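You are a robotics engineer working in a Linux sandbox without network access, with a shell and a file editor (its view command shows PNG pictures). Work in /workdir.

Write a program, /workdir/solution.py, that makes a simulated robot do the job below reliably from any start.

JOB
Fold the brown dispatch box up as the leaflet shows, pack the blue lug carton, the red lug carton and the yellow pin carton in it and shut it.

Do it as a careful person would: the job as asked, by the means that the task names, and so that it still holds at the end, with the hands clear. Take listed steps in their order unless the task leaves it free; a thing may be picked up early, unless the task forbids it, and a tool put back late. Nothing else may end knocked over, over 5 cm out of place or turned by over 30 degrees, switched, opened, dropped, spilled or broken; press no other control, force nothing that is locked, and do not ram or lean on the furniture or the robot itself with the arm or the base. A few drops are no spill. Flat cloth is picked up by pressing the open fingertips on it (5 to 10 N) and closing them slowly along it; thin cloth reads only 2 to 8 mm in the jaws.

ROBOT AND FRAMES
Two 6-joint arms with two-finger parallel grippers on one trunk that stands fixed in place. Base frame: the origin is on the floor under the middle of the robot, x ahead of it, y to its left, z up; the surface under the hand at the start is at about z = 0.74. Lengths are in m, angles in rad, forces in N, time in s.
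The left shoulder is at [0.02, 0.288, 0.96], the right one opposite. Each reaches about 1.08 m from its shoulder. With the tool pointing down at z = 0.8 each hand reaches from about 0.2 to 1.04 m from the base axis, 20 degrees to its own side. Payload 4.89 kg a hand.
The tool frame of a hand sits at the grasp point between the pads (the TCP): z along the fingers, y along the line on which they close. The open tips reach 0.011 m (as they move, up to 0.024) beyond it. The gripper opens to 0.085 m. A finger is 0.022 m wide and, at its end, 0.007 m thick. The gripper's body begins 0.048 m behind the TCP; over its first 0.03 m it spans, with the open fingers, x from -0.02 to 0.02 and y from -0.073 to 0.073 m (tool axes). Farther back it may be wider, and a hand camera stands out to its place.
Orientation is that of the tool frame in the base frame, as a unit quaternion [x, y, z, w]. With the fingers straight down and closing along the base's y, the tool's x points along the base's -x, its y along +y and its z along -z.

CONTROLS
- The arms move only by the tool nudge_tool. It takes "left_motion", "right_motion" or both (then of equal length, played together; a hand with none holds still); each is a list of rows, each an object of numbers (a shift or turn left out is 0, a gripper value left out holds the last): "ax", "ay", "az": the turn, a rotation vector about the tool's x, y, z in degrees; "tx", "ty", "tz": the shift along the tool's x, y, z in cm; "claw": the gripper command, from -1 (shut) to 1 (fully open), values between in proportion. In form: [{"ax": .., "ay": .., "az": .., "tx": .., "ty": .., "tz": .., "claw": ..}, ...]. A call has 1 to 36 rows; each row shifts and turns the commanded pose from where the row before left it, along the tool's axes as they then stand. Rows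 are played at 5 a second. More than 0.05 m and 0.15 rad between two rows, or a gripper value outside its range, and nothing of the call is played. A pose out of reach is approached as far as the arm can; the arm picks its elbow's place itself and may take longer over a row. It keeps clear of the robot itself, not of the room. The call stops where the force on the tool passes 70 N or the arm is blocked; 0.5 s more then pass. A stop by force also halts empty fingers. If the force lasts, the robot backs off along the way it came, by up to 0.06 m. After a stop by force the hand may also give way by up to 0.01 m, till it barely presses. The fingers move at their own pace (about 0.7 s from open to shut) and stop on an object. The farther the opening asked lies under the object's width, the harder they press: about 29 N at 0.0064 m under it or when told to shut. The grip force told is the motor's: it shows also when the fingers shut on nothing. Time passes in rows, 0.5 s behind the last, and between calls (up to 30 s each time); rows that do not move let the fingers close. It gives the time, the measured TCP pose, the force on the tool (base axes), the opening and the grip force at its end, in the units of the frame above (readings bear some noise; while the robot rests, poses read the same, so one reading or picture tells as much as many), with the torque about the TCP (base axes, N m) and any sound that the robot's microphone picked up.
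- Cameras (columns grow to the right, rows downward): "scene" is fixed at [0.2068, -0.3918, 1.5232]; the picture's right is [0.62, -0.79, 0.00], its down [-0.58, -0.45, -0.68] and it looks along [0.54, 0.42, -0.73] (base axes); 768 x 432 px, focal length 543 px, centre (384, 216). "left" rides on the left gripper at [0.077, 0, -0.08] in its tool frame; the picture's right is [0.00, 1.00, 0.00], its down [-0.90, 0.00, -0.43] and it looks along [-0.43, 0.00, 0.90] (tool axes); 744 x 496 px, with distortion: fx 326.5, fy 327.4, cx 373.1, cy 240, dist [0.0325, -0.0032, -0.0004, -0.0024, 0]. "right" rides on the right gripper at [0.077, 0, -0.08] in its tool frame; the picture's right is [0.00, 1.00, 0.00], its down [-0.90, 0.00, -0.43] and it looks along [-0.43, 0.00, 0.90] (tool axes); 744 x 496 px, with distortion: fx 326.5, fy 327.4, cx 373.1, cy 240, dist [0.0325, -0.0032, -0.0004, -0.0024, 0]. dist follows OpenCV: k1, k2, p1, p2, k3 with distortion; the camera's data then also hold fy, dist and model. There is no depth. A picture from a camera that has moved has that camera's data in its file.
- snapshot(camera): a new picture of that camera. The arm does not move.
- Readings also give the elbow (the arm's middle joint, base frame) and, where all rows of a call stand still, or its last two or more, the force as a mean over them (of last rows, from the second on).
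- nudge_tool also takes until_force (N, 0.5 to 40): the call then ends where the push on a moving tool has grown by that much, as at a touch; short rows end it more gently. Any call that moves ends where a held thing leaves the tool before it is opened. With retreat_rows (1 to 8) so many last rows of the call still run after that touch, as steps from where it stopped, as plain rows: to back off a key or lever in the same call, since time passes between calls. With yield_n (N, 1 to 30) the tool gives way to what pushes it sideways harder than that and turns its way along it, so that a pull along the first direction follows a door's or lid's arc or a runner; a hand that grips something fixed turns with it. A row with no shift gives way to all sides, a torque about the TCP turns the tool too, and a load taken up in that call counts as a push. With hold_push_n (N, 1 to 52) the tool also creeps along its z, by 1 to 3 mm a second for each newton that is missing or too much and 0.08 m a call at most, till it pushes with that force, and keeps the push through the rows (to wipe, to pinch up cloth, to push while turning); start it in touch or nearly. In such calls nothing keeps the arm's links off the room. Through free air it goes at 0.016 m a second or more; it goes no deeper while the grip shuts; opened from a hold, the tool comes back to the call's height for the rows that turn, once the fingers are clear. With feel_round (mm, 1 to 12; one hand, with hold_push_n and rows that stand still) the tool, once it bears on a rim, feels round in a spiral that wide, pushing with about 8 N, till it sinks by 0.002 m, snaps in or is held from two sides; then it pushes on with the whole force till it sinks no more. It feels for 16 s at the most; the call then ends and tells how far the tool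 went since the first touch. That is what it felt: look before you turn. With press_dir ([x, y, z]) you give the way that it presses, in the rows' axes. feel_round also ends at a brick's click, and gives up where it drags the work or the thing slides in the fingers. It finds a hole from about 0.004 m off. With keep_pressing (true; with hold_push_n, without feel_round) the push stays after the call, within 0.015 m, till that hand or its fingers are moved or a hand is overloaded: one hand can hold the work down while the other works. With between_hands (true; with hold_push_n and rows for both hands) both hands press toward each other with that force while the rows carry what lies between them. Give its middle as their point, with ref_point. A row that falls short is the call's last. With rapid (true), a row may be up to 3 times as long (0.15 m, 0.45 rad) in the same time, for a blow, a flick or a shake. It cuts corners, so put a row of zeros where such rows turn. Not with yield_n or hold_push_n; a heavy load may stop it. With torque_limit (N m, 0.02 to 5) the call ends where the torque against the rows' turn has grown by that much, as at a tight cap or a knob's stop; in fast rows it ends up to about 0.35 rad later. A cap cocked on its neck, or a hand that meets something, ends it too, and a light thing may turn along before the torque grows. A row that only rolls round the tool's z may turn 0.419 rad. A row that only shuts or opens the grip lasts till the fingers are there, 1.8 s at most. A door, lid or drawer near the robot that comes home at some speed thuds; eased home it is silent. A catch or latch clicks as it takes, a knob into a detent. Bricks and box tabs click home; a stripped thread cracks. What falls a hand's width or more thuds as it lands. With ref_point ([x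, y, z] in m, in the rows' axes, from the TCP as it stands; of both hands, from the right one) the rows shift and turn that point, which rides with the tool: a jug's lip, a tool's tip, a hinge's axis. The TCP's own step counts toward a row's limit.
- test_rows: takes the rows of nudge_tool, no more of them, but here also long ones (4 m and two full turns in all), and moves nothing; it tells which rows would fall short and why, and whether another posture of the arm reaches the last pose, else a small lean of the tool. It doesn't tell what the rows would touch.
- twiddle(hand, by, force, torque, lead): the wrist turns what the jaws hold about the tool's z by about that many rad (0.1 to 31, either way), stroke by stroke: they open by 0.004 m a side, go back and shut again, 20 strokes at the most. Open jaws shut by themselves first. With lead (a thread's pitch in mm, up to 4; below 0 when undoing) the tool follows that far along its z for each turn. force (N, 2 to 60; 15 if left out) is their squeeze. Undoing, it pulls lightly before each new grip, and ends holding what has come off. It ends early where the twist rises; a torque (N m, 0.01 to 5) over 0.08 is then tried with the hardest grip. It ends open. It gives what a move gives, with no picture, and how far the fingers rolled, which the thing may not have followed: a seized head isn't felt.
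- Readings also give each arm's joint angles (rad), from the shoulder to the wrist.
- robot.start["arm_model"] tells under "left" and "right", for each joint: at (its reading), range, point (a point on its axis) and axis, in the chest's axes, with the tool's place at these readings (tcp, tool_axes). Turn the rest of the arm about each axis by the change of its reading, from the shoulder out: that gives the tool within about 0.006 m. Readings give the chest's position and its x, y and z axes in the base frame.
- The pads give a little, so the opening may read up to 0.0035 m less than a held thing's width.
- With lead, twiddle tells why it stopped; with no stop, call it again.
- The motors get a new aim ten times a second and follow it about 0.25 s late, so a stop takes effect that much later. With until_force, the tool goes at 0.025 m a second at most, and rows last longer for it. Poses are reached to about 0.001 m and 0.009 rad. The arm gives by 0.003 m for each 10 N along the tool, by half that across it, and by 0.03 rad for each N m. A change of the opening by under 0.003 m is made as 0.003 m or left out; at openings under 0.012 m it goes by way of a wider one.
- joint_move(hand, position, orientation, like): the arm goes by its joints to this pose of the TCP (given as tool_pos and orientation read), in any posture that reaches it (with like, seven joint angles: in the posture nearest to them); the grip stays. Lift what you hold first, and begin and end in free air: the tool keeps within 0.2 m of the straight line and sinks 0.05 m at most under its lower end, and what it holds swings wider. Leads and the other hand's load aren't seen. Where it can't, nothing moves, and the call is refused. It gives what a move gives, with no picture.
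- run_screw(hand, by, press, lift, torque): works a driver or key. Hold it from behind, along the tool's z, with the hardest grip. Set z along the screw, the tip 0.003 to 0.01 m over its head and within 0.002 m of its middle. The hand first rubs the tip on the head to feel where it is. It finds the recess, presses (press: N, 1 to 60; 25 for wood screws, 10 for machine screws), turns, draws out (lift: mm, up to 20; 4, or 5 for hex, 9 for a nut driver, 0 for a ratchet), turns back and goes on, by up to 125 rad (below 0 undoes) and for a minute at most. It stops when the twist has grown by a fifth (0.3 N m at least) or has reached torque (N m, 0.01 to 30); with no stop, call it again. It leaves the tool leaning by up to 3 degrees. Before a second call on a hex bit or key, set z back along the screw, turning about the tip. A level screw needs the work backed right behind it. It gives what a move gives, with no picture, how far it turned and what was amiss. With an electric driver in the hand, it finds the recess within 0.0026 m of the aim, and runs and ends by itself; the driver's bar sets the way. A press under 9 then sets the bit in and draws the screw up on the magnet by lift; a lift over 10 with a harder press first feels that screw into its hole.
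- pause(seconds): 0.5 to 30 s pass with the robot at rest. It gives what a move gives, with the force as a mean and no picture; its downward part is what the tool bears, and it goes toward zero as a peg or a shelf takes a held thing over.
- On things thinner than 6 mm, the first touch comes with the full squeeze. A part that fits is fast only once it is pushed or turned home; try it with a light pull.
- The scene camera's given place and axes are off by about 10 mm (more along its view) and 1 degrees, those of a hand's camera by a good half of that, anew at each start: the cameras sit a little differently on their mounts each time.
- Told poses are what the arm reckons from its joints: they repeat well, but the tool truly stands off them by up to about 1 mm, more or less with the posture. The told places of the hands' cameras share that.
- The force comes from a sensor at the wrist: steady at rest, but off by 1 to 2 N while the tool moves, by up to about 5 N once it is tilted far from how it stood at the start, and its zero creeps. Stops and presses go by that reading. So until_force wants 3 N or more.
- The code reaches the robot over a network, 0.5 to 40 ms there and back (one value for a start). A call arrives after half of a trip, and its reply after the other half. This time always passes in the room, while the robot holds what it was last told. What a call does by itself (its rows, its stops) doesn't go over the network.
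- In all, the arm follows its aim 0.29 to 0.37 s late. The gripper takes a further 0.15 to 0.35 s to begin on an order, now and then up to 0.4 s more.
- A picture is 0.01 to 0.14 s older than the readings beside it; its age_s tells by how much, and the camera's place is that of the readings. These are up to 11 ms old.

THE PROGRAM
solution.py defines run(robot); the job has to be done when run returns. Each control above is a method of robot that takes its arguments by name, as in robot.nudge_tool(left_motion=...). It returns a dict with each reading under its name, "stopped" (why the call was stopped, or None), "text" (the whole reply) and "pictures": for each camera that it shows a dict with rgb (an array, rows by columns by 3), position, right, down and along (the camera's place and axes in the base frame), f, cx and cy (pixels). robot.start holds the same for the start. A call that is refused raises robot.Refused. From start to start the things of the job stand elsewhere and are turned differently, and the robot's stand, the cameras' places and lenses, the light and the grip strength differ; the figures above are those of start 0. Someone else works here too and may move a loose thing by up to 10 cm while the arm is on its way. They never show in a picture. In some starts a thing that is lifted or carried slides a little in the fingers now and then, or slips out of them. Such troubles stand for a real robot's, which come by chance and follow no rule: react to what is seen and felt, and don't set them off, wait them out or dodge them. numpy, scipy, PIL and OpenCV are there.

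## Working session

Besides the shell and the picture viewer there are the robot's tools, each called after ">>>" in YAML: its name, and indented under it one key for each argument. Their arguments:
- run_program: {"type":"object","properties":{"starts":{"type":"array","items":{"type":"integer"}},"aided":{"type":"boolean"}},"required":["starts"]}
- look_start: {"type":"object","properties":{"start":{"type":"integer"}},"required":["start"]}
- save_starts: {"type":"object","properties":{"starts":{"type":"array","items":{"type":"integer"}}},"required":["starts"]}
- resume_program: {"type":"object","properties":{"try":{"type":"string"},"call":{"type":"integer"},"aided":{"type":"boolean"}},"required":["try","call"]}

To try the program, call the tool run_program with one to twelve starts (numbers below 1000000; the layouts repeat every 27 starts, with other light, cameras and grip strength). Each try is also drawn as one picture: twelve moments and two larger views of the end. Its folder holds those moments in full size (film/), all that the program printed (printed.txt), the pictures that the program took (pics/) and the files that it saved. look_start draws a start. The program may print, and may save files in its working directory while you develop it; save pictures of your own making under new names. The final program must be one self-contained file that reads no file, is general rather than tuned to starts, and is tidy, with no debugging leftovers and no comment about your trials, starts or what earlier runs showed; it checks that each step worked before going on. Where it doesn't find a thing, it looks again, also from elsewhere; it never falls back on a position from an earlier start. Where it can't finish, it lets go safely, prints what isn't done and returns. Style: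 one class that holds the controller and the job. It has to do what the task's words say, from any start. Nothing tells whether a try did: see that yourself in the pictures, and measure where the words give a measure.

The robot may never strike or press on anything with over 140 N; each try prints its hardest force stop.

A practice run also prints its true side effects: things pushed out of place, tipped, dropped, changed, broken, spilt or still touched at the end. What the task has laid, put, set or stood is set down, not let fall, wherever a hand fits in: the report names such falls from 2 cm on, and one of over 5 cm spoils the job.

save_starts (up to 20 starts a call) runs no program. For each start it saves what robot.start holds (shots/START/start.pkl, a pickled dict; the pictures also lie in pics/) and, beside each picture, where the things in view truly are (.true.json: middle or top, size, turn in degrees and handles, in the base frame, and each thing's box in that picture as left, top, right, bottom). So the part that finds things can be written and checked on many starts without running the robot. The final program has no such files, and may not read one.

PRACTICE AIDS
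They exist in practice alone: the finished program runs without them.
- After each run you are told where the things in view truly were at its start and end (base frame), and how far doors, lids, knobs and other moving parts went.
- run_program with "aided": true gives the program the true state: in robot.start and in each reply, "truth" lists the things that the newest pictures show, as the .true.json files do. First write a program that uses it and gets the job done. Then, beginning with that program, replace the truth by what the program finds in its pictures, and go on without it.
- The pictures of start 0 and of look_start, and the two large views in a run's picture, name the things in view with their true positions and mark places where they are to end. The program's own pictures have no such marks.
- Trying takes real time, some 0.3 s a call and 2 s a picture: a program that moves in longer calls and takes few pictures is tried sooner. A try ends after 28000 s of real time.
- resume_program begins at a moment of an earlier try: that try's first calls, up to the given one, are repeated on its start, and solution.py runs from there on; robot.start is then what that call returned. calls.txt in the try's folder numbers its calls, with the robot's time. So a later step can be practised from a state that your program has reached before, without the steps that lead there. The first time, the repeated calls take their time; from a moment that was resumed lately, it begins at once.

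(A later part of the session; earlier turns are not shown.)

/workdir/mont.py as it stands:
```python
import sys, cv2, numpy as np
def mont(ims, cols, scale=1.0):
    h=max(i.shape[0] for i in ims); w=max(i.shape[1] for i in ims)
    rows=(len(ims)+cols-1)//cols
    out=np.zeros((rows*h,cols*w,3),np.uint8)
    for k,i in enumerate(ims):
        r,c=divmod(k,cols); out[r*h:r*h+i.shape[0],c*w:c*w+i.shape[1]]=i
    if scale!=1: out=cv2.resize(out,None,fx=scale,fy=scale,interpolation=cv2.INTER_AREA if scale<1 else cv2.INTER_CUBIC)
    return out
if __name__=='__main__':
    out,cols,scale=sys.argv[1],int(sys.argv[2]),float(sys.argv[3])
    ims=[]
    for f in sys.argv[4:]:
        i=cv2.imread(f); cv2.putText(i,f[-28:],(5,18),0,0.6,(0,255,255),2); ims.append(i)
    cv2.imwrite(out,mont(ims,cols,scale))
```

>>> run_program:
  starts: [3]
  aided: true

```text
start 3: the program ran to its end; ended at 13 s after 18 calls; force stops 0; side effects: none; picture: runs/003_start3/film.png
truly, at the start (base frame, m): brown dispatch box middle [0.712, -0.073, 0.741], turned -90.0 degrees; blue lug carton middle [0.682, -0.273, 0.752], turned 37.0 degrees; brown dispatch box inside top [0.713, -0.073, 0.743], turned -90.0 degrees; red lug carton middle [0.811, -0.304, 0.752], turned 52.0 degrees; yellow pin carton middle [0.78, 0.176, 0.752], turned -3.0 degrees; brown dispatch box right front ear middle [0.613, -0.193, 0.741], turned to -0.0 degrees (shut 90.0, open 0.0); brown dispatch box right side middle [0.713, -0.193, 0.741], turned to 0.0 degrees (shut 90.0, open 0.0); brown dispatch box left front ear middle [0.612, 0.045, 0.741], turned to -0.0 degrees (shut 90.0, open 0.0); brown dispatch box right back ear middle [0.809, -0.192, 0.741], turned to 0.0 degrees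 (shut 90.0, open 0.0); brown dispatch box left side middle [0.711, 0.046, 0.741], turned to 0.0 degrees (shut 90.0, open 0.0); brown dispatch box front wall middle [0.615, -0.074, 0.741], turned to -0.0 degrees (shut 90.0, open 0.0); brown dispatch box wall top middle [0.589, -0.074, 0.741], turned to -0.0 degrees (shut 90.0, open 0.0); brown dispatch box inner wall middle [0.564, -0.075, 0.741], turned to -0.0 degrees (shut 90.0, open 0.0); brown dispatch box left back ear middle [0.807, 0.046, 0.741], turned to 0.0 degrees (shut 90.0, open 0.0); brown dispatch box right lid wing middle [0.904, -0.181, 0.741], turned to 0.0 degrees (shut 90.0, open 0.0); brown dispatch box back wall middle [0.808, -0.073, 0.741], turned to -0.0 degrees (shut 90.0, open 0.0)
truly, at the end (base frame, m): brown dispatch box middle [0.712, -0.073, 0.741], turned -90.0 degrees; blue lug carton middle [0.682, -0.273, 0.752], turned 37.0 degrees; brown dispatch box inside top [0.713, -0.073, 0.743], turned -90.0 degrees; red lug carton middle [0.811, -0.304, 0.752], turned 52.0 degrees; yellow pin carton middle [0.78, 0.176, 0.752], turned -3.0 degrees; brown dispatch box lid middle [0.9, -0.072, 0.741], turned to -0.0 degrees (shut 90.0, open 0.0); brown dispatch box back wall middle [0.808, -0.073, 0.741], turned to -0.0 degrees (shut 90.0, open 0.0); brown dispatch box left lid wing middle [0.902, 0.037, 0.741], turned to 0.0 degrees (shut 90.0, open 0.0); brown dispatch box lid flap middle [0.987, -0.071, 0.741], turned to 0.0 degrees (shut 90.0, open 0.0); brown dispatch box right lid wing middle [0.904, -0.181, 0.741], turned to 0.0 degrees (shut 90.0, open 0.0); brown dispatch box left back ear middle [0.807, 0.046, 0.741], turned to 0.0 degrees (shut 90.0, open 0.0); brown dispatch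 box right back ear middle [0.809, -0.192, 0.741], turned to 0.0 degrees (shut 90.0, open 0.0); brown dispatch box left side middle [0.711, 0.046, 0.741], turned to 0.0 degrees (shut 90.0, open 0.0); brown dispatch box right side middle [0.713, -0.193, 0.741], turned to 0.0 degrees (shut 90.0, open 0.0); box leaflet middle [1.173, -0.028, 0.873], turned -83.0 degrees; brown dispatch box front wall middle [0.615, -0.074, 0.741], turned to -0.0 degrees (shut 90.0, open 0.0)
truly, parts that move: brown dispatch box right front ear turns from 90 (shut) to 0 (open) degrees: -0 at the start, -0 to -0 on the way, -0 at the end; brown dispatch box right side turns from 90 (shut) to 0 (open) degrees: 0 at the start, 0 to 0 on the way, 0 at the end; brown dispatch box left front ear turns from 90 (shut) to 0 (open) degrees: -0 at the start, -0 to -0 on the way, -0 at the end; brown dispatch box right back ear turns from 90 (shut) to 0 (open) degrees: 0 at the start, 0 to 0 on the way, 0 at the end; brown dispatch box left side turns from 90 (shut) to 0 (open) degrees: 0 at the start, 0 to 0 on the way, 0 at the end; brown dispatch box front wall turns from 90 (shut) to 0 (open) degrees: -0 at the start, -0 to -0 on the way, -0 at the end; brown dispatch box wall top turns from 90 (shut) to 0 (open) degrees: -0 at the start, -0 to -0 on the way, -0 at the end; brown dispatch box inner wall turns from 90 (shut) to 0 (open) degrees: -0 at the start, -0 to -0 on the way, -0 at the end
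t 3 at its end (1 is at the shoulder); short by 0.019 m and 0.035 rad)
right_tool_pos: [0.6, -0.4498, 1.0999]
right_orientation: [0.001, 1.0, 0.0, 0.0]
right_force: [-0.2, 0.5, 1.0]
right_moment: [-0.07, 0.0, -0.01]
right_opening: 0.0851
right_grip_force: 0.1
right_joint angles: [-0.305, 0.08, 0.0, 1.597, 1.677, 1.571, -0.304]
right_elbow: [0.0949, -0.4239, 1.3839]
left joints allow a turn about the tool's z of: [3.316, -2.618]
chest position: [0.0, 0.0001, 0.9602]
chest axes: [[1.0, 0.0, 0.0], [0.0, 1.0, 0.0], [0.0, 0.0, 1.0]]
dict_keys([])
err [-0.14    0.0027 -0.0472]
t: 12.2
left_tool_pos: [0.8736, -0.0629, 0.9268]
left_orientation: [0.0, 0.995, -0.003, 0.101]
left_force: [-0.1, 1.0, -0.9]
left_moment: [-0.12, -0.04, -0.07]
left_opening: 0.0851
left_grip_force: 0.0
left_joint angles: [0.414, 1.33, 0.0, 0.024, 1.543, 1.644, 0.405]
left_elbow: [0.4349, 0.2478, 1.061]
left hand out of reach, approached as far as the arm can: row 1 (row 1: joint 3 at its end (1 is at the shoulder); short by 0.01 m and 0.017 rad)
right_tool_pos: [0.6, -0.4498, 1.0999]
right_orientation: [0.001, 1.0, 0.0, 0.0]
right_force: [-0.1, 0.1, 1.0]
right_moment: [-0.01, 0.01, -0.02]
right_opening: 0.0851
right_grip_force: 0.1
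right_joint angles: [-0.305, 0.08, 0.0, 1.597, 1.677, 1.571, -0.304]
right_elbow: [0.0949, -0.4239, 1.3839]
left joints allow a turn about the tool's z of: [3.316, -2.618]
chest position: [0.0, 0.0002, 0.9602]
chest axes: [[1.0, 0.0, 0.0], [0.0, 1.0, -0.0001], [0.0, 0.0001, 1.0]]
dict_keys([])
err [-0.1464 -0.0629 -0.0432]
t: 13.1
left_tool_pos: [0.8765, -0.064, 0.9279]
left_orientation: [0.001, 0.994, -0.005, 0.107]
left_force: [0.0, 0.4, -0.6]
left_moment: [-0.05, 0.0, -0.05]
left_opening: 0.0851
left_grip_force: 0.0
left_joint angles: [0.414, 1.332, 0.0, 0.023, 1.555, 1.646, 0.405]
left_elbow: [0.4351, 0.2481, 1.06]
left hand out of reach, approached as far as the arm can: row 1 (row 1: joint 3 at its end (1 is at the shoulder); short by 0.027 m and 0.052 rad)
right_tool_pos: [0.6, -0.4499, 1.0999]
right_orientation: [0.001, 1.0, 0.0, 0.0]
right_force: [-0.1, 0.2, 1.0]
right_moment: [-0.02, 0.01, -0.01]
right_opening: 0.0851
right_grip_force: 0.1
right_joint angles: [-0.305, 0.08, 0.0, 1.597, 1.677, 1.571, -0.304]
right_elbow: [0.0949, -0.4239, 1.3839]
left joints allow a turn about the tool's z of: [3.316, -2.618]
chest position: [0.0, 0.0001, 0.9602]
chest axes: [[1.0, 0.0, 0.0], [0.0, 1.0, 0.0], [0.0, 0.0, 1.0]]
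dict_keys([])
err [-0.1435  0.086  -0.0421]
```

```bash
cd /workdir; ls runs/003_start3 runs/003_start3/*; head -c 5000 runs/003_start3/printed.txt; cat runs/003_start3/calls.txt | cut -c1-200; grep -E "^err" runs/003_start3/printed.txt
```

```text
runs/003_start3/calls.txt
runs/003_start3/film.png
runs/003_start3/printed.txt
runs/003_start3/solution.py

runs/003_start3:
calls.txt
film
film.png
pics
printed.txt
solution.py

runs/003_start3/film:
00_0s.png
01_0s.png
02_6s.png
03_6s.png
04_6s.png
05_11s.png
06_11s.png
07_13s.png
08_13s.png
09_13s.png
10_13s.png
11_13s.png

runs/003_start3/pics:
000_left.json
000_left.png
000_right.json
000_right.png
000_scene.json
000_scene.png
003_left.json
003_left.png
006_left.json
006_left.png
008_left.json
008_left.png
010_left.json
010_left.png
012_left.json
012_left.png
015_left.json
015_left.png
017_left.json
017_left.png
019_left.json
019_left.png
020_scene.json
020_scene.png
[{'name': 'brown dispatch box', 'centre': [0.712, -0.073, 0.741], 'size': [0.193, 0.148, 0.003], 'yaw': -90.0, 'tilt': 0, 'foot_top_z': [0.74, 0.743]}, {'name': 'blue lug carton', 'centre': [0.682, -0.273, 0.752], 'size': [0.042, 0.08, 0.024], 'yaw': 37.0, 'tilt': 0, 'foot_top_z': [0.74, 0.764]}, {'name': 'brown dispatch box inside', 'top': [0.713, -0.073, 0.743], 'size': [0.166, 0.111], 'yaw': -90.0}, {'name': 'red lug carton', 'centre': [0.811, -0.304, 0.752], 'size': [0.042, 0.08, 0.024], 'yaw': 52.0, 'tilt': 0, 'foot_top_z': [0.74, 0.764]}, {'name': 'yellow pin carton', 'centre': [0.78, 0.176, 0.752], 'size': [0.042, 0.08, 0.024], 'yaw': -3.0, 'tilt': 0, 'foot_top_z': [0.74, 0.764]}, {'name': 'brown dispatch box right front ear', 'centre': [0.613, -0.193, 0.741], 'handles': [[0.591, -0.189, 0.741]], 'moves': 'turns', 'axis': [-0.01, 1.0, 0.0], 'pivot':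 [0.642, -0.194, 0.741], 'now': -0.0, 'shut_open': [90.0, 0.0]}, {'name': 'brown dispatch box right side', 'centre': [0.713, -0.193, 0.741], 'moves': 'turns', 'axis': [-1.0, -0.01, 0.0], 'pivot': [0.712, -0.17, 0.741], 'now': 0.0, 'shut_open': [90.0, 0.0]}, {'name': 'brown dispatch box left front ear', 'centre': [0.612, 0.045, 0.741], 'handles': [[0.589, 0.035, 0.741]], 'moves': 'turns', 'axis': [-0.01, 1.0, 0.0], 'pivot': [0.64, 0.046, 0.741], 'now': -0.0, 'shut_open': [90.0, 0.0]}, {'name': 'brown dispatch box right back ear', 'centre': [0.809, -0.192, 0.741], 'handles': [[0.828, -0.187, 0.741]], 'moves': 'turns', 'axis': [0.01, -1.0, 0.0], 'pivot': [0.783, -0.193, 0.741], 'now': 0.0, 'shut_open': [90.0, 0.0]}, {'name': 'brown dispatch box left side', 'centre': [0.711, 0.046, 0.741], 'moves': 'turns', 'axis': [1.0, 0.01, 0.0], 'pivot': [0.711, 0.023, 0.741], 'now': 0.0, 'shut_open': [90.0, 0.0]}, {'name': 'brown dispatch box front wall', 'centre': [0.615, -0.074, 0.741], 'moves': 'turns', 'axis': [-0.01, 1.0, 0.0], 'pivot': [0.638, -0.074, 0.741], 'now': -0.0, 'shut_open': [90.0, 0.0]}, {'name': 'brown dispatch box wall top', 'centre': [0.589, -0.074, 0.741], 'moves': 'turns', 'axis': [-0.01, 1.0, 0.0], 'pivot': [0.593, -0.074, 0.741], 'now': -0.0, 'shut_open': [90.0, 0.0]}, {'name': 'brown dispatch box inner wall', 'centre': [0.564, -0.075, 0.741], 'handles': [[0.55, -0.075, 0.741]], 'moves': 'turns', 'axis': [-0.01, 1.0, 0.0], 'pivot': [0.586, -0.074, 0.741], 'now': -0.0, 'shut_open': [90.0, 0.0]}, {'name': 'brown dispatch box left back ear', 'centre': [0.807, 0.046, 0.741], 'handles': [[0.826, 0.037, 0.741]], 'moves': 'turns', 'axis': [0.01, -1.0, 0.0], 'pivot': [0.782, 0.047, 0.741], 'now': 0.0, 'shut_open': [90.0, 0.0]}, {'name': 'brown dispatch box right lid wing',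 'centre': [0.904, -0.181, 0.741], 'handles': [[0.914, -0.193, 0.741]], 'moves': 'turns', 'axis': [-1.0, -0.01, 0.0], 'pivot': [0.901, -0.164, 0.741], 'now': 0.0, 'shut_open': [90.0, 0.0]}, {'name': 'brown dispatch box back wall', 'centre': [0.808, -0.073, 0.741], 'moves': 'turns', 'axis': [0.01, -1.0, 0.0], 'pivot': [0.786, -0.073, 0.741], 'now': -0.0, 'shut_open': [90.0, 0.0]}]
t: 1.7
left_tool_pos: [0.5831, 0.1874, 1.0779]
left_orientation: [0.0, 1.0, -0.001, -0.001]
left_force: [0.3, -0.2, -0.1]
left_moment: [0.06, 0.03, 0.0]
left_opening: 0.0851
left_grip_force: 0.0
left_joint angles: [0.182, 0.164, 0.0, 1.559, 1.721, 1.569, 0.182]
left_elbow: [0.127, 0.4011, 1.379]
right_tool_pos: [0.5996, -0.45, 1.1002]
right_orientation: [0.001, 1.0, 0.001, 0.0]
right_force: [0.6, -0.1, 0.5]
right_moment: [0.01, 0.1, 0.0]
right_opening: 0.0851
right_grip_force: 0.0
right_joint angles: [-0.307, 0.079, 0.0, 1.597, 1.677, 1.569, -0.304]
right_elbow: [0.094, -0.4231, 1.384]
right joints allow a turn about the tool's z of: [3.316, -2.618]
chest position: [0.0, 0.0001, 0.9602]
chest axes: [[1.0, -0.0001, 0.0], [0.0001, 1.0, 0.0], [0.0, 0.0, 1.0]]
dict_keys([])
err [-0.0004  0.      0.0002]
t: 4.4
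left_tool_pos: [0.7272, -0.0253, 0.9725]
left_orientation: [0.001, 0.984, -0.001, -0.179]
left_force: [-0.4, -1.3, 0.8]
left_moment: [0.2, -0.06, -0.06]
left_opening: 0.0851
left_grip_force: 0.1
left_joint angles: [0.38, 1.183, 0.0, 0.101, 0.948, 1.44, 0.356]
left_elbow: [0.423, 0.267, 1.121]
left hand out of reach, approached as far as the arm can: row 10 (row 10: joint 3 at its end (1 is at the shoulder); short by 0.005 m and 0.0 rad)
right_tool_pos: [0.6001, -0.4499, 1.0997]
right_orientation: [0.001, 1.0, 0.0, 0.0]
right_force: [0.9, 0.0, 1.9]
right_moment: [0.0, 0.12, 0.0]
right_opening: 0.0851
right_grip_force: 0.1
right_joint angles: [-0.305, 0.08, 0.0, 1.597, 1.677, 1.571, -0.304]
right_elbow: [0.0949, -0.4239, 1.3839]
left joints allow a turn about the tool's z of: [3.316, -2.618]
chest position: [0.0001, 0.0001, 0.9602]
chest axes: [[1.0, -0.0001, -0.0001], [0.0001, 1.0, -0.0001], [0.0001, 0.0001, 1.0]]
dict_keys([])
err [-0.0328  0.0477  0.0225]
t: 6.3
left_tool_pos: [0.6596, -0.073, 0.8502]
left_orientation: [-0.002, 0.975, 0.001, -0.223]
left_force: [0.0, -1.5, 1.3]
left_moment: [0.24, -0.04, -0.1]1 1.7 s nudge_tool
2 4.4 s nudge_tool
3 4.5 s snapshot
4 6.3 s nudge_tool
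5 6.3 s snapshot
6 7.7 s nudge_tool
7 7.8 s snapshot
8 8.6 s nudge_tool
9 8.7 s snapshot
10 10.5 s nudge_tool
11 10.5 s snapshot
12 11.4 s nudge_tool
13 11.4 s snapshot
14 12.2 s nudge_tool
15 12.3 s snapshot
16 13.1 s nudge_tool
17 13.1 s snapshot
18 13.2 s snapshot
err [-0.0004  0.      0.0002]
err [-0.0328  0.0477  0.0225]
err [-0.0004  0.      0.0002]
err [-0.0839  0.0005  0.0004]
err [-0.2226  0.002   0.    ]
err [-0.0965  0.0018 -0.0491]
err [-0.14    0.0027 -0.0472]
err [-0.1464 -0.0629 -0.0432]
err [-0.1435  0.086  -0.0421]
```

View /workdir/runs/003_start3/film.png

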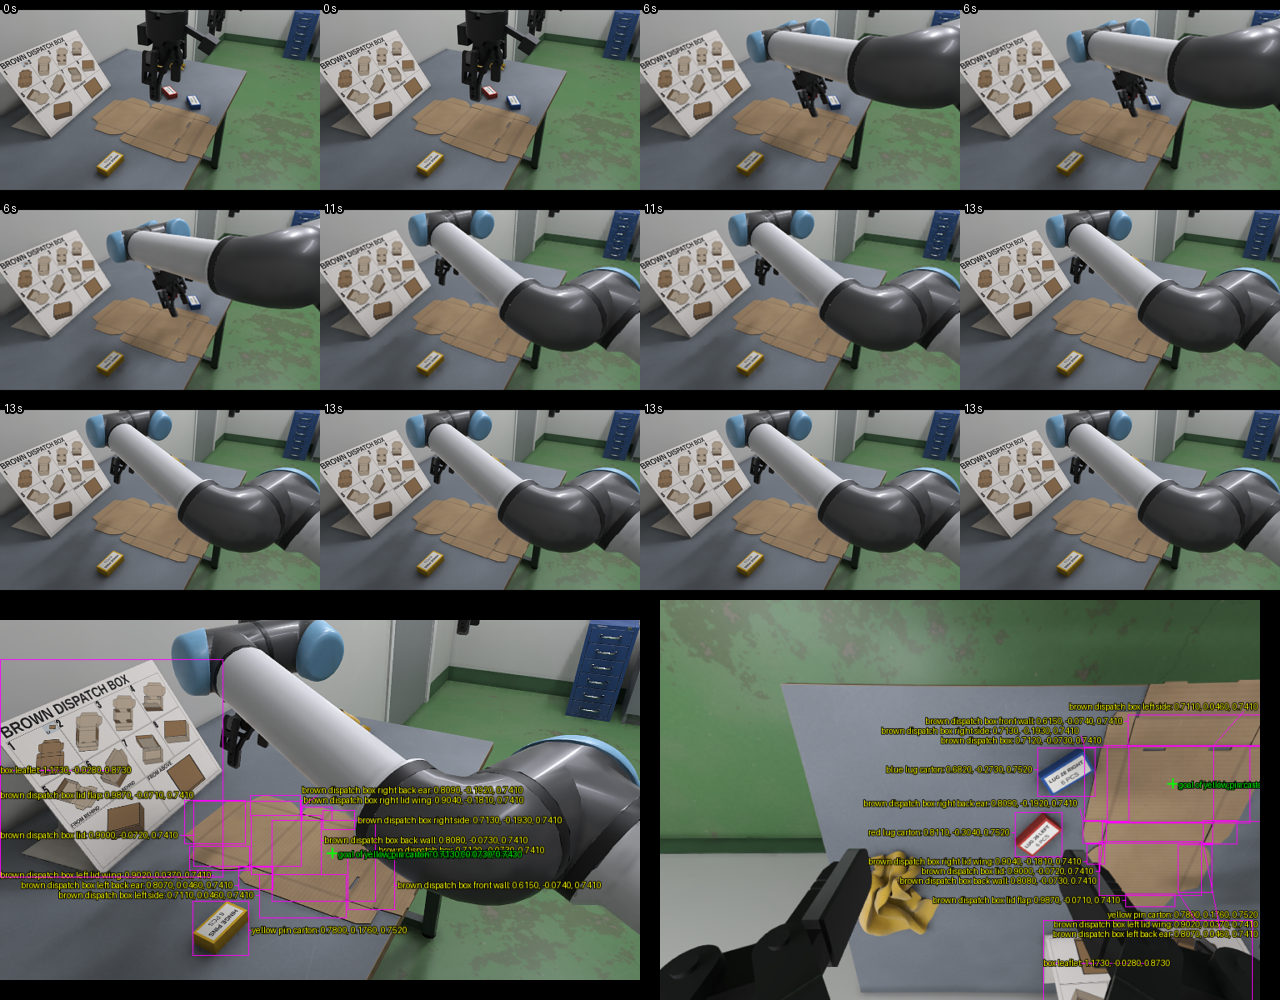

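```bash
cd /workdir; python3 - <<'E'
import cv2
from mont import mont
P='runs/003_start3/pics/'
ims=[cv2.rotate(cv2.imread(P+f'{k:03d}_left.png'),cv2.ROTATE_180) for k in (3,6,8,19)]
cv2.imwrite('v/a.png',mont(ims,2,1.3))
i=cv2.imread('shots/10/pics/000_scene.png')[0:320,0:330]
cv2.imwrite('v/b.png',cv2.resize(i,None,fx=4,fy=4,interpolation=cv2.INTER_CUBIC))
E
```

```text
(no output)
```

View /workdir/v/a.png

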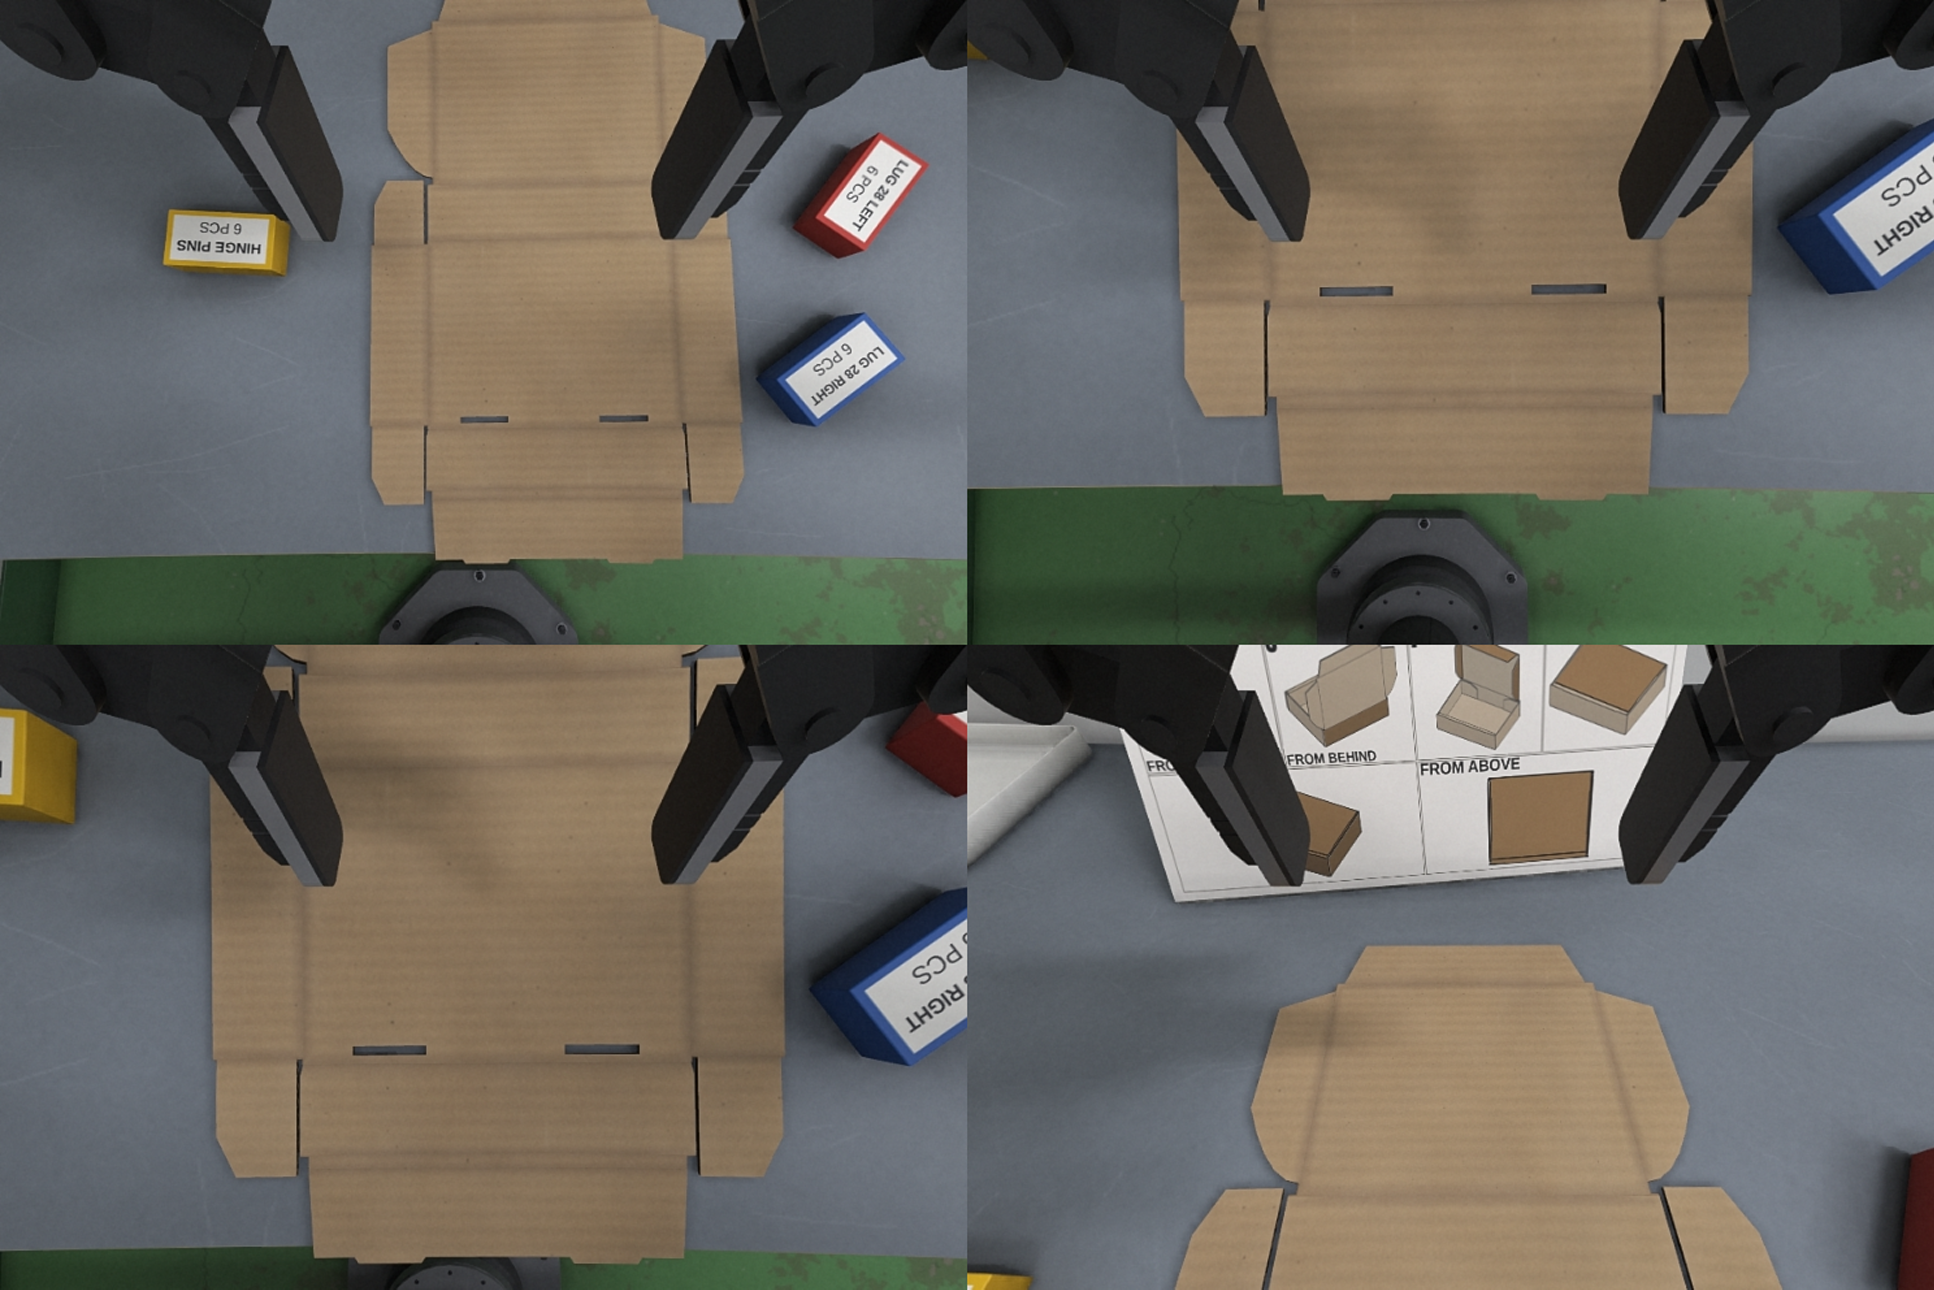

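View /workdir/v/b.png

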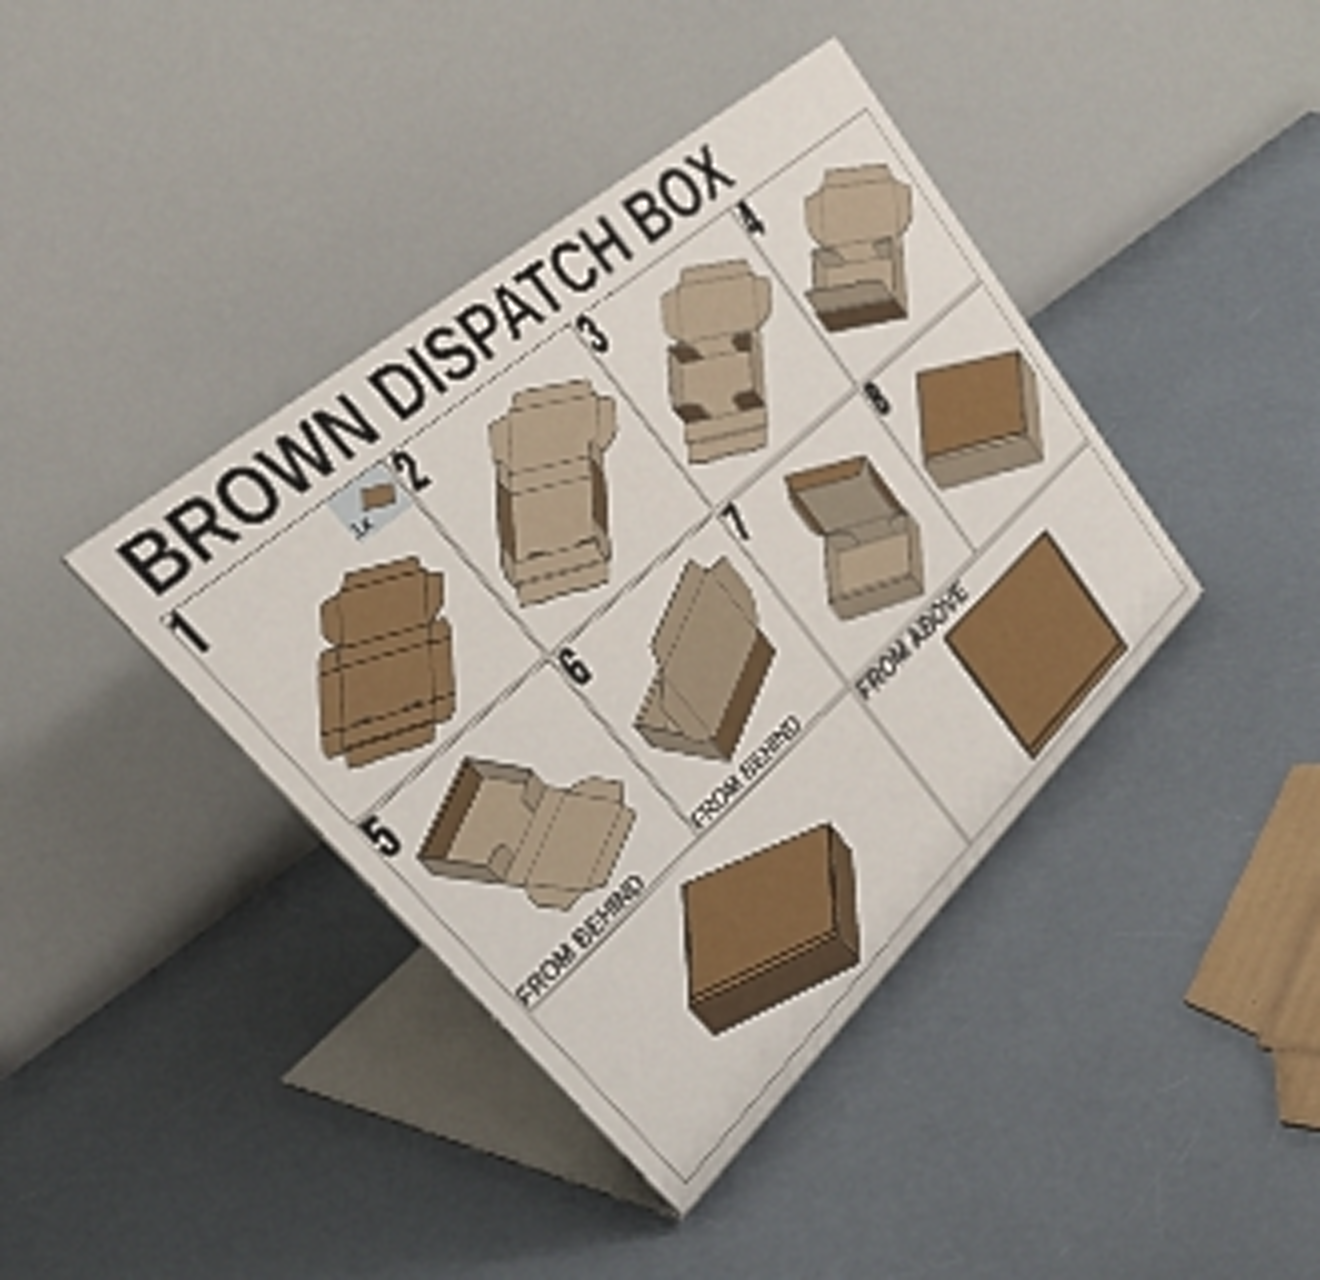

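```bash
cd /workdir; cat > lib.py <<'E'
import numpy as np, cv2, json, pickle
from scipy.spatial.transform import Rotation as Rot
np.set_printoptions(precision=4,suppress=True,linewidth=200)
def unit(v):
    v=np.array(v,float); return v/np.linalg.norm(v)
def frame(z, y):
    z=unit(z); y=np.array(y,float); y=unit(y-z*(y@z))
    return np.column_stack([np.cross(y,z),y,z])
def rot(axis,deg): return Rot.from_rotvec(unit(axis)*np.radians(deg)).as_matrix()
H=('left','right')
SHORT={'':'box','right front ear':'RFE','left front ear':'LFE','right back ear':'RBE','left back ear':'LBE','right side':'RS','left side':'LS','front wall':'FW','wall top':'WT','inner wall':'IW','back wall':'BW','lid':'LID','lid flap':'FLAP','right lid wing':'RW','left lid wing':'LW','inside':'in'}
class C:
    def __init__(s, robot):
        s.r=robot; s.last=robot.start
        s.cmd={h:s.pose(h) for h in H}; s.T={}; s.upd()
    def upd(s):
        s.now={}
        for t in s.last.get('truth') or []:
            n=t['name']; n=SHORT.get(n[19:],n) if n.startswith('brown disp') else n
            s.T[n]=t; s.now[n]=t
    def pose(s,h):
        return np.array(s.last[h+'_tool_pos']), Rot.from_quat(s.last[h+'_orientation']).as_matrix()
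    def snap(s,cam):
        r=s.r.snapshot(camera=cam); s.last={**s.last,**r}; s.upd(); return r['pictures'][cam]
    def show(s,tag=''):
        b=s.now.get('box')
        print(tag,'t',s.last['t'],' '.join(f"{n}={t['now']:.0f}" for n,t in s.now.items() if 'now' in t), b and (b['centre'],b['yaw'],b['tilt']))
    def state(s,h,tag=''):
        p,R=s.pose(h)
        print(tag,h,'t',s.last['t'],'p',p,'err',p-s.cmd[h][0],'F',s.last[h+'_force'],'M',s.last[h+'_moment'],'op',s.last[h+'_opening'],s.last[h+'_grip_force'],s.last.get('stopped'))
    def move(s,left=None,right=None,step=0.03,turn=0.12,claw={},hold=0,**kw):
        """left/right: list of (p,R) waypoints of equal length"""
        W={h:w for h,w in zip(H,(left,right)) if w is not None}
        n=max(len(w) for w in W.values())
        rows={h:[] for h in W}; cur={h:s.cmd[h] for h in W}
        for k in range(n):
            tg={h:(W[h][min(k,len(W[h])-1)] if W[h] else cur[h]) for h in W}
            rv={h:Rot.from_matrix(cur[h][1].T@tg[h][1]).as_rotvec() for h in W}
            m=int(max(1,*[max(np.ceil(np.linalg.norm(np.array(tg[h][0])-cur[h][0])/step-1e-6),np.ceil(np.linalg.norm(rv[h])/turn-1e-6)) for h in W]))
            for h in W:
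                Rc=cur[h][1]
                for i in range(m):
                    d=Rc.T@(np.array(tg[h][0])-cur[h][0])/m*100; a=np.degrees(rv[h]/m)
                    rows[h].append(dict(tx=d[0],ty=d[1],tz=d[2],ax=a[0],ay=a[1],az=a[2]))
                    Rc=Rc@Rot.from_rotvec(rv[h]/m).as_matrix()
                cur[h]=(np.array(tg[h][0],float),tg[h][1])
        for h in W:
            rows[h]+=[dict(tx=0.0) for _ in range(hold)]
            if not rows[h]: rows[h]=[dict(tx=0.0)]
            if h in claw: rows[h][0]['claw']=claw[h]
        N=len(next(iter(rows.values())))
        for i in range(0,N,36):
            s.last=s.r.nudge_tool(**{h+'_motion':rows[h][i:i+36] for h in W},**kw); s.upd()
            extra=[l for l in s.last['text'].split('\n') if not l.startswith(('t:','left_','right_','chest','left joints allow','right joints allow'))]
            if extra: print('  >>',extra)
            if s.last['stopped'] or 'out of reach' in s.last['text']:
                for h in W: s.cmd[h]=s.pose(h)
                return False
        s.cmd.update(cur); return True
    def go(s,h,p,R=None,claw=None,**kw):
        return s.move(**{h:[(p,s.cmd[h][1] if R is None else R)]},claw={} if claw is None else {h:claw},**kw)
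    def by(s,h,d,**kw): return s.go(h,s.cmd[h][0]+np.array(d),**kw)
DOWN=frame([0,0,-1],[0,1,0])
E
cat > mk.sh <<'E'
cat lib.py $1 > solution.py
E
cat > e1.py <<'E'
def run(robot):
    c=C(robot)
    c.go('left',[0.55,0.3,1.1],DOWN)
    for p,z in (([0.93,-0.04,0.99],[0.5,0,-0.86]),([0.99,-0.05,1.02],[0.7,0,-0.7]),([1.03,-0.05,1.02],[0.7,0,-0.7])):
        c.go('right',p,frame(z,[0,1,0])); c.snap('right')
    c.go('right',[0.7,-0.3,1.0],DOWN)
    c.go('right',[0.62,-0.42,0.80],DOWN,claw=-1); c.state('right')
    c.go('right',[0.62,-0.42,0.74],step=0.004,until_force=4); c.state('right','touch'); print(c.last['text'],c.last.keys())
    c.by('right',[0,0,0],hold=2); c.state('right','zero')
    c.by('right',[0,0,-0.004],hold=2); c.state('right','-4')
    c.by('right',[0,0,0],hold=2); c.state('right','zero')
    c.by('right',[0,0,0],hold=2); c.state('right','zero')
    c.by('right',[0,0,0.002],hold=2); c.state('right','+2')
    c.by('right',[0,0,0.002],hold=2); c.state('right','+2')
    c.by('right',[0,0,0.002],hold=2); c.state('right','+2')
    c.by('right',[0,0,0.02],hold=2); c.state('right','+20'); c.show()
    c.go('right',[0.71,-0.073,0.82]);c.go('right',[0.71,-0.073,0.78]); c.state('right')
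    c.go('right',[0.71,-0.073,0.74],step=0.002,until_force=4); c.state('right','touch card')
    for i in range(4):
        c.by('right',[0,0,-0.002],hold=2); c.state('right','-2')
    c.snap('right'); c.show()
    for i in range(4):
        c.by('right',[-0.01,0,0],step=0.003,hold=0); c.state('right','drag'); c.show()
    c.snap('right'); c.show()
    c.by('right',[0,0,0.05]); c.snap('scene'); c.show()
E
sh mk.sh e1.py
```

```text
(no output)
```

>>> run_program:
  starts: [3]
  aided: true

```text
start 3: the program ran to its end; ended at 45 s after 33 calls; force stops 0; side effects: none; picture: runs/004_start3/film.png
truly, at the start (base frame, m): brown dispatch box middle [0.712, -0.073, 0.741], turned -90.0 degrees; blue lug carton middle [0.682, -0.273, 0.752], turned 37.0 degrees; brown dispatch box inside top [0.713, -0.073, 0.743], turned -90.0 degrees; red lug carton middle [0.811, -0.304, 0.752], turned 52.0 degrees; yellow pin carton middle [0.78, 0.176, 0.752], turned -3.0 degrees; brown dispatch box right front ear middle [0.613, -0.193, 0.741], turned to -0.0 degrees (shut 90.0, open 0.0); brown dispatch box right side middle [0.713, -0.193, 0.741], turned to 0.0 degrees (shut 90.0, open 0.0); brown dispatch box left front ear middle [0.612, 0.045, 0.741], turned to -0.0 degrees (shut 90.0, open 0.0); brown dispatch box right back ear middle [0.809, -0.192, 0.741], turned to 0.0 degrees (shut 90.0, open 0.0); brown dispatch box left side middle [0.711, 0.046, 0.741], turned to 0.0 degrees (shut 90.0, open 0.0); brown dispatch box front wall middle [0.615, -0.074, 0.741], turned to -0.0 degrees (shut 90.0, open 0.0); brown dispatch box wall top middle [0.589, -0.074, 0.741], turned to -0.0 degrees (shut 90.0, open 0.0); brown dispatch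 box inner wall middle [0.564, -0.075, 0.741], turned to -0.0 degrees (shut 90.0, open 0.0); brown dispatch box left back ear middle [0.807, 0.046, 0.741], turned to 0.0 degrees (shut 90.0, open 0.0); brown dispatch box right lid wing middle [0.904, -0.181, 0.741], turned to 0.0 degrees (shut 90.0, open 0.0); brown dispatch box back wall middle [0.808, -0.073, 0.741], turned to -0.0 degrees (shut 90.0, open 0.0)
truly, at the end (base frame, m): brown dispatch box middle [0.712, -0.073, 0.742], turned -90.0 degrees; blue lug carton middle [0.682, -0.273, 0.752], turned 37.0 degrees; brown dispatch box inside top [0.713, -0.073, 0.743], turned -90.0 degrees; red lug carton middle [0.811, -0.304, 0.752], turned 52.0 degrees; yellow pin carton middle [0.78, 0.176, 0.752], turned -3.0 degrees; brown dispatch box front wall middle [0.615, -0.074, 0.742], turned to 0.0 degrees (shut 90.0, open 0.0); brown dispatch box wall top middle [0.589, -0.074, 0.742], turned to -0.0 degrees (shut 90.0, open 0.0); brown dispatch box inner wall middle [0.564, -0.075, 0.742], turned to -0.0 degrees (shut 90.0, open 0.0); brown dispatch box left side middle [0.711, 0.046, 0.742], turned to 0.0 degrees (shut 90.0, open 0.0); brown dispatch box right side middle [0.713, -0.193, 0.742], turned to 0.0 degrees (shut 90.0, open 0.0); brown dispatch box left front ear middle [0.611, 0.045, 0.742], turned to 0.0 degrees (shut 90.0, open 0.0); brown dispatch box right front ear middle [0.613, -0.193, 0.742], turned to 0.0 degrees (shut 90.0, open 0.0); brown dispatch box back wall middle [0.808, -0.073, 0.742], turned to 0.0 degrees (shut 90.0, open 0.0); brown dispatch box left back ear middle [0.807, 0.046, 0.742], turned to 0.0 degrees (shut 90.0, open 0.0); brown dispatch box right back ear middle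 [0.809, -0.192, 0.742], turned to 0.0 degrees (shut 90.0, open 0.0); brown dispatch box lid middle [0.9, -0.072, 0.742], turned to -0.0 degrees (shut 90.0, open 0.0)
truly, parts that move: brown dispatch box right front ear turns from 90 (shut) to 0 (open) degrees: -0 at the start, -0 to -0 on the way, 0 at the end; brown dispatch box right side turns from 90 (shut) to 0 (open) degrees: 0 at the start, 0 to 0 on the way, 0 at the end; brown dispatch box left front ear turns from 90 (shut) to 0 (open) degrees: -0 at the start, -0 to -0 on the way, 0 at the end; brown dispatch box right back ear turns from 90 (shut) to 0 (open) degrees: 0 at the start, 0 to 0 on the way, 0 at the end; brown dispatch box left side turns from 90 (shut) to 0 (open) degrees: 0 at the start, 0 to 0 on the way, 0 at the end; brown dispatch box front wall turns from 90 (shut) to 0 (open) degrees: -0 at the start, -0 to -0 on the way, 0 at the end; brown dispatch box wall top turns from 90 (shut) to 0 (open) degrees: -0 at the start, -0 to -0 on the way, -0 at the end; brown dispatch box inner wall turns from 90 (shut) to 0 (open) degrees: -0 at the start, -0 to -0 on the way, -0 at the end
 0.0 21.5 None
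 t 26.1 RFE=-0 RS=0 RBE=0 FW=-0 WT=-0 IW=-0 RW=0 BW=-0 LFE=-0 LID=-0 ([0.712, -0.073, 0.741], -90.0, 0)
 right t 30.4 p [ 0.7106 -0.0734  0.7806] err [ 0.0006 -0.0004  0.0006] F [0.5, 0.5, -0.1] M [-0.1, 0.07, 0.01] op 0.0 21.3 None
  >> ["stopped in row 9 (right hand): the force on the tool changed by as much as was asked; the commanded pose now lies on the row's line, as far along as the tool got"]
touch card right t 32.7 p [ 0.7106 -0.0731  0.7664] err [0. 0. 0.] F [0.2, 0.6, 2.0] M [-0.1, 0.07, 0.01] op 0.0 27.5 stopped in row 9 (right hand): the force on the tool changed by as much as was asked; the commanded pose now lies on the row's line, as far along as the tool got
-2 right t 34.0 p [ 0.7106 -0.0731  0.7663] err [0.     0.     0.0019] F [-0.8, 0.1, 5.0] M [-0.1, 0.08, 0.01] op 0.0 27.1 None
-2 right t 35.2 p [ 0.7106 -0.0731  0.7662] err [0.     0.     0.0038] F [-2.0, -0.6, 9.5] M [-0.09, 0.13, 0.0] op 0.0 27.1 None
-2 right t 36.4 p [ 0.7106 -0.0731  0.7662] err [0.     0.     0.0058] F [-3.6, -0.9, 13.8] M [-0.16, 0.1, 0.01] op 0.0 26.6 None
-2 right t 37.7 p [ 0.7106 -0.0731  0.7661] err [0.     0.     0.0077] F [-4.5, -1.6, 18.0] M [-0.13, 0.18, -0.01] op 0.0 26.9 None
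 t 37.7 FW=-0 BW=0 LS=0 RS=0 WT=-0 IW=-0 LBE=0 LFE=-0 RBE=0 RFE=-0 LID=-0 ([0.712, -0.073, 0.741], -90.0, 0)
drag right t 39.1 p [ 0.7048 -0.0733  0.7659] err [ 0.0042 -0.0002  0.0075] F [8.4, -0.3, 14.4] M [-0.06, -0.04, -0.01] op 0.0 26.8 None
 t 39.1 FW=0 BW=0 WT=-0 LS=0 RS=0 IW=-0 LFE=-0 RFE=-0 LBE=0 RBE=0 LID=-0 ([0.712, -0.073, 0.741], -90.0, 0)
drag right t 40.6 p [ 0.6947 -0.0734  0.766 ] err [ 0.0041 -0.0003  0.0076] F [8.7, 0.1, 14.7] M [-0.01, 0.06, 0.0] op 0.0 26.3 None
 t 40.6 FW=0 WT=-0 BW=0 LS=0 RS=0 IW=-0 LFE=0 RFE=0 LBE=0 RBE=0 LID=-0 ([0.712, -0.073, 0.741], -90.0, 0)
drag right t 42.0 p [ 0.6844 -0.0732  0.7662] err [ 0.0038 -0.0001  0.0078] F [9.8, 1.7, 15.6] M [-0.11, 0.14, 0.0] op 0.0 27.1 None
 t 42.0 FW=0 WT=-0 IW=-0 LS=0 RS=0 BW=0 LFE=0 RFE=0 LBE=0 RBE=0 LID=-0 ([0.712, -0.073, 0.741], -90.0, 0)
drag right t 43.4 p [ 0.6747 -0.073   0.7661] err [0.0041 0.0001 0.0077] F [8.3, -0.2, 15.4] M [-0.07, 0.02, 0.02] op 0.0 26.6 None
 t 43.4 FW=0 WT=-0 IW=-0 LS=0 RS=0 LFE=0 BW=0 RFE=0 LBE=0 RBE=0 LID=-0 ([0.712, -0.073, 0.741], -90.0, 0)
 t 43.4 FW=0 WT=-0 IW=-0 LS=0 RS=0 LFE=0 BW=0 RFE=0 LBE=0 RBE=0 LID=-0 ([0.712, -0.073, 0.741], -90.0, 0)
 t 44.5 FW=0 WT=-0 IW=-0 LS=0 RS=0 LFE=0 RFE=0 BW=0 LBE=0 RBE=0 LID=-0 ([0.712, -0.073, 0.742], -90.0, 0)
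```

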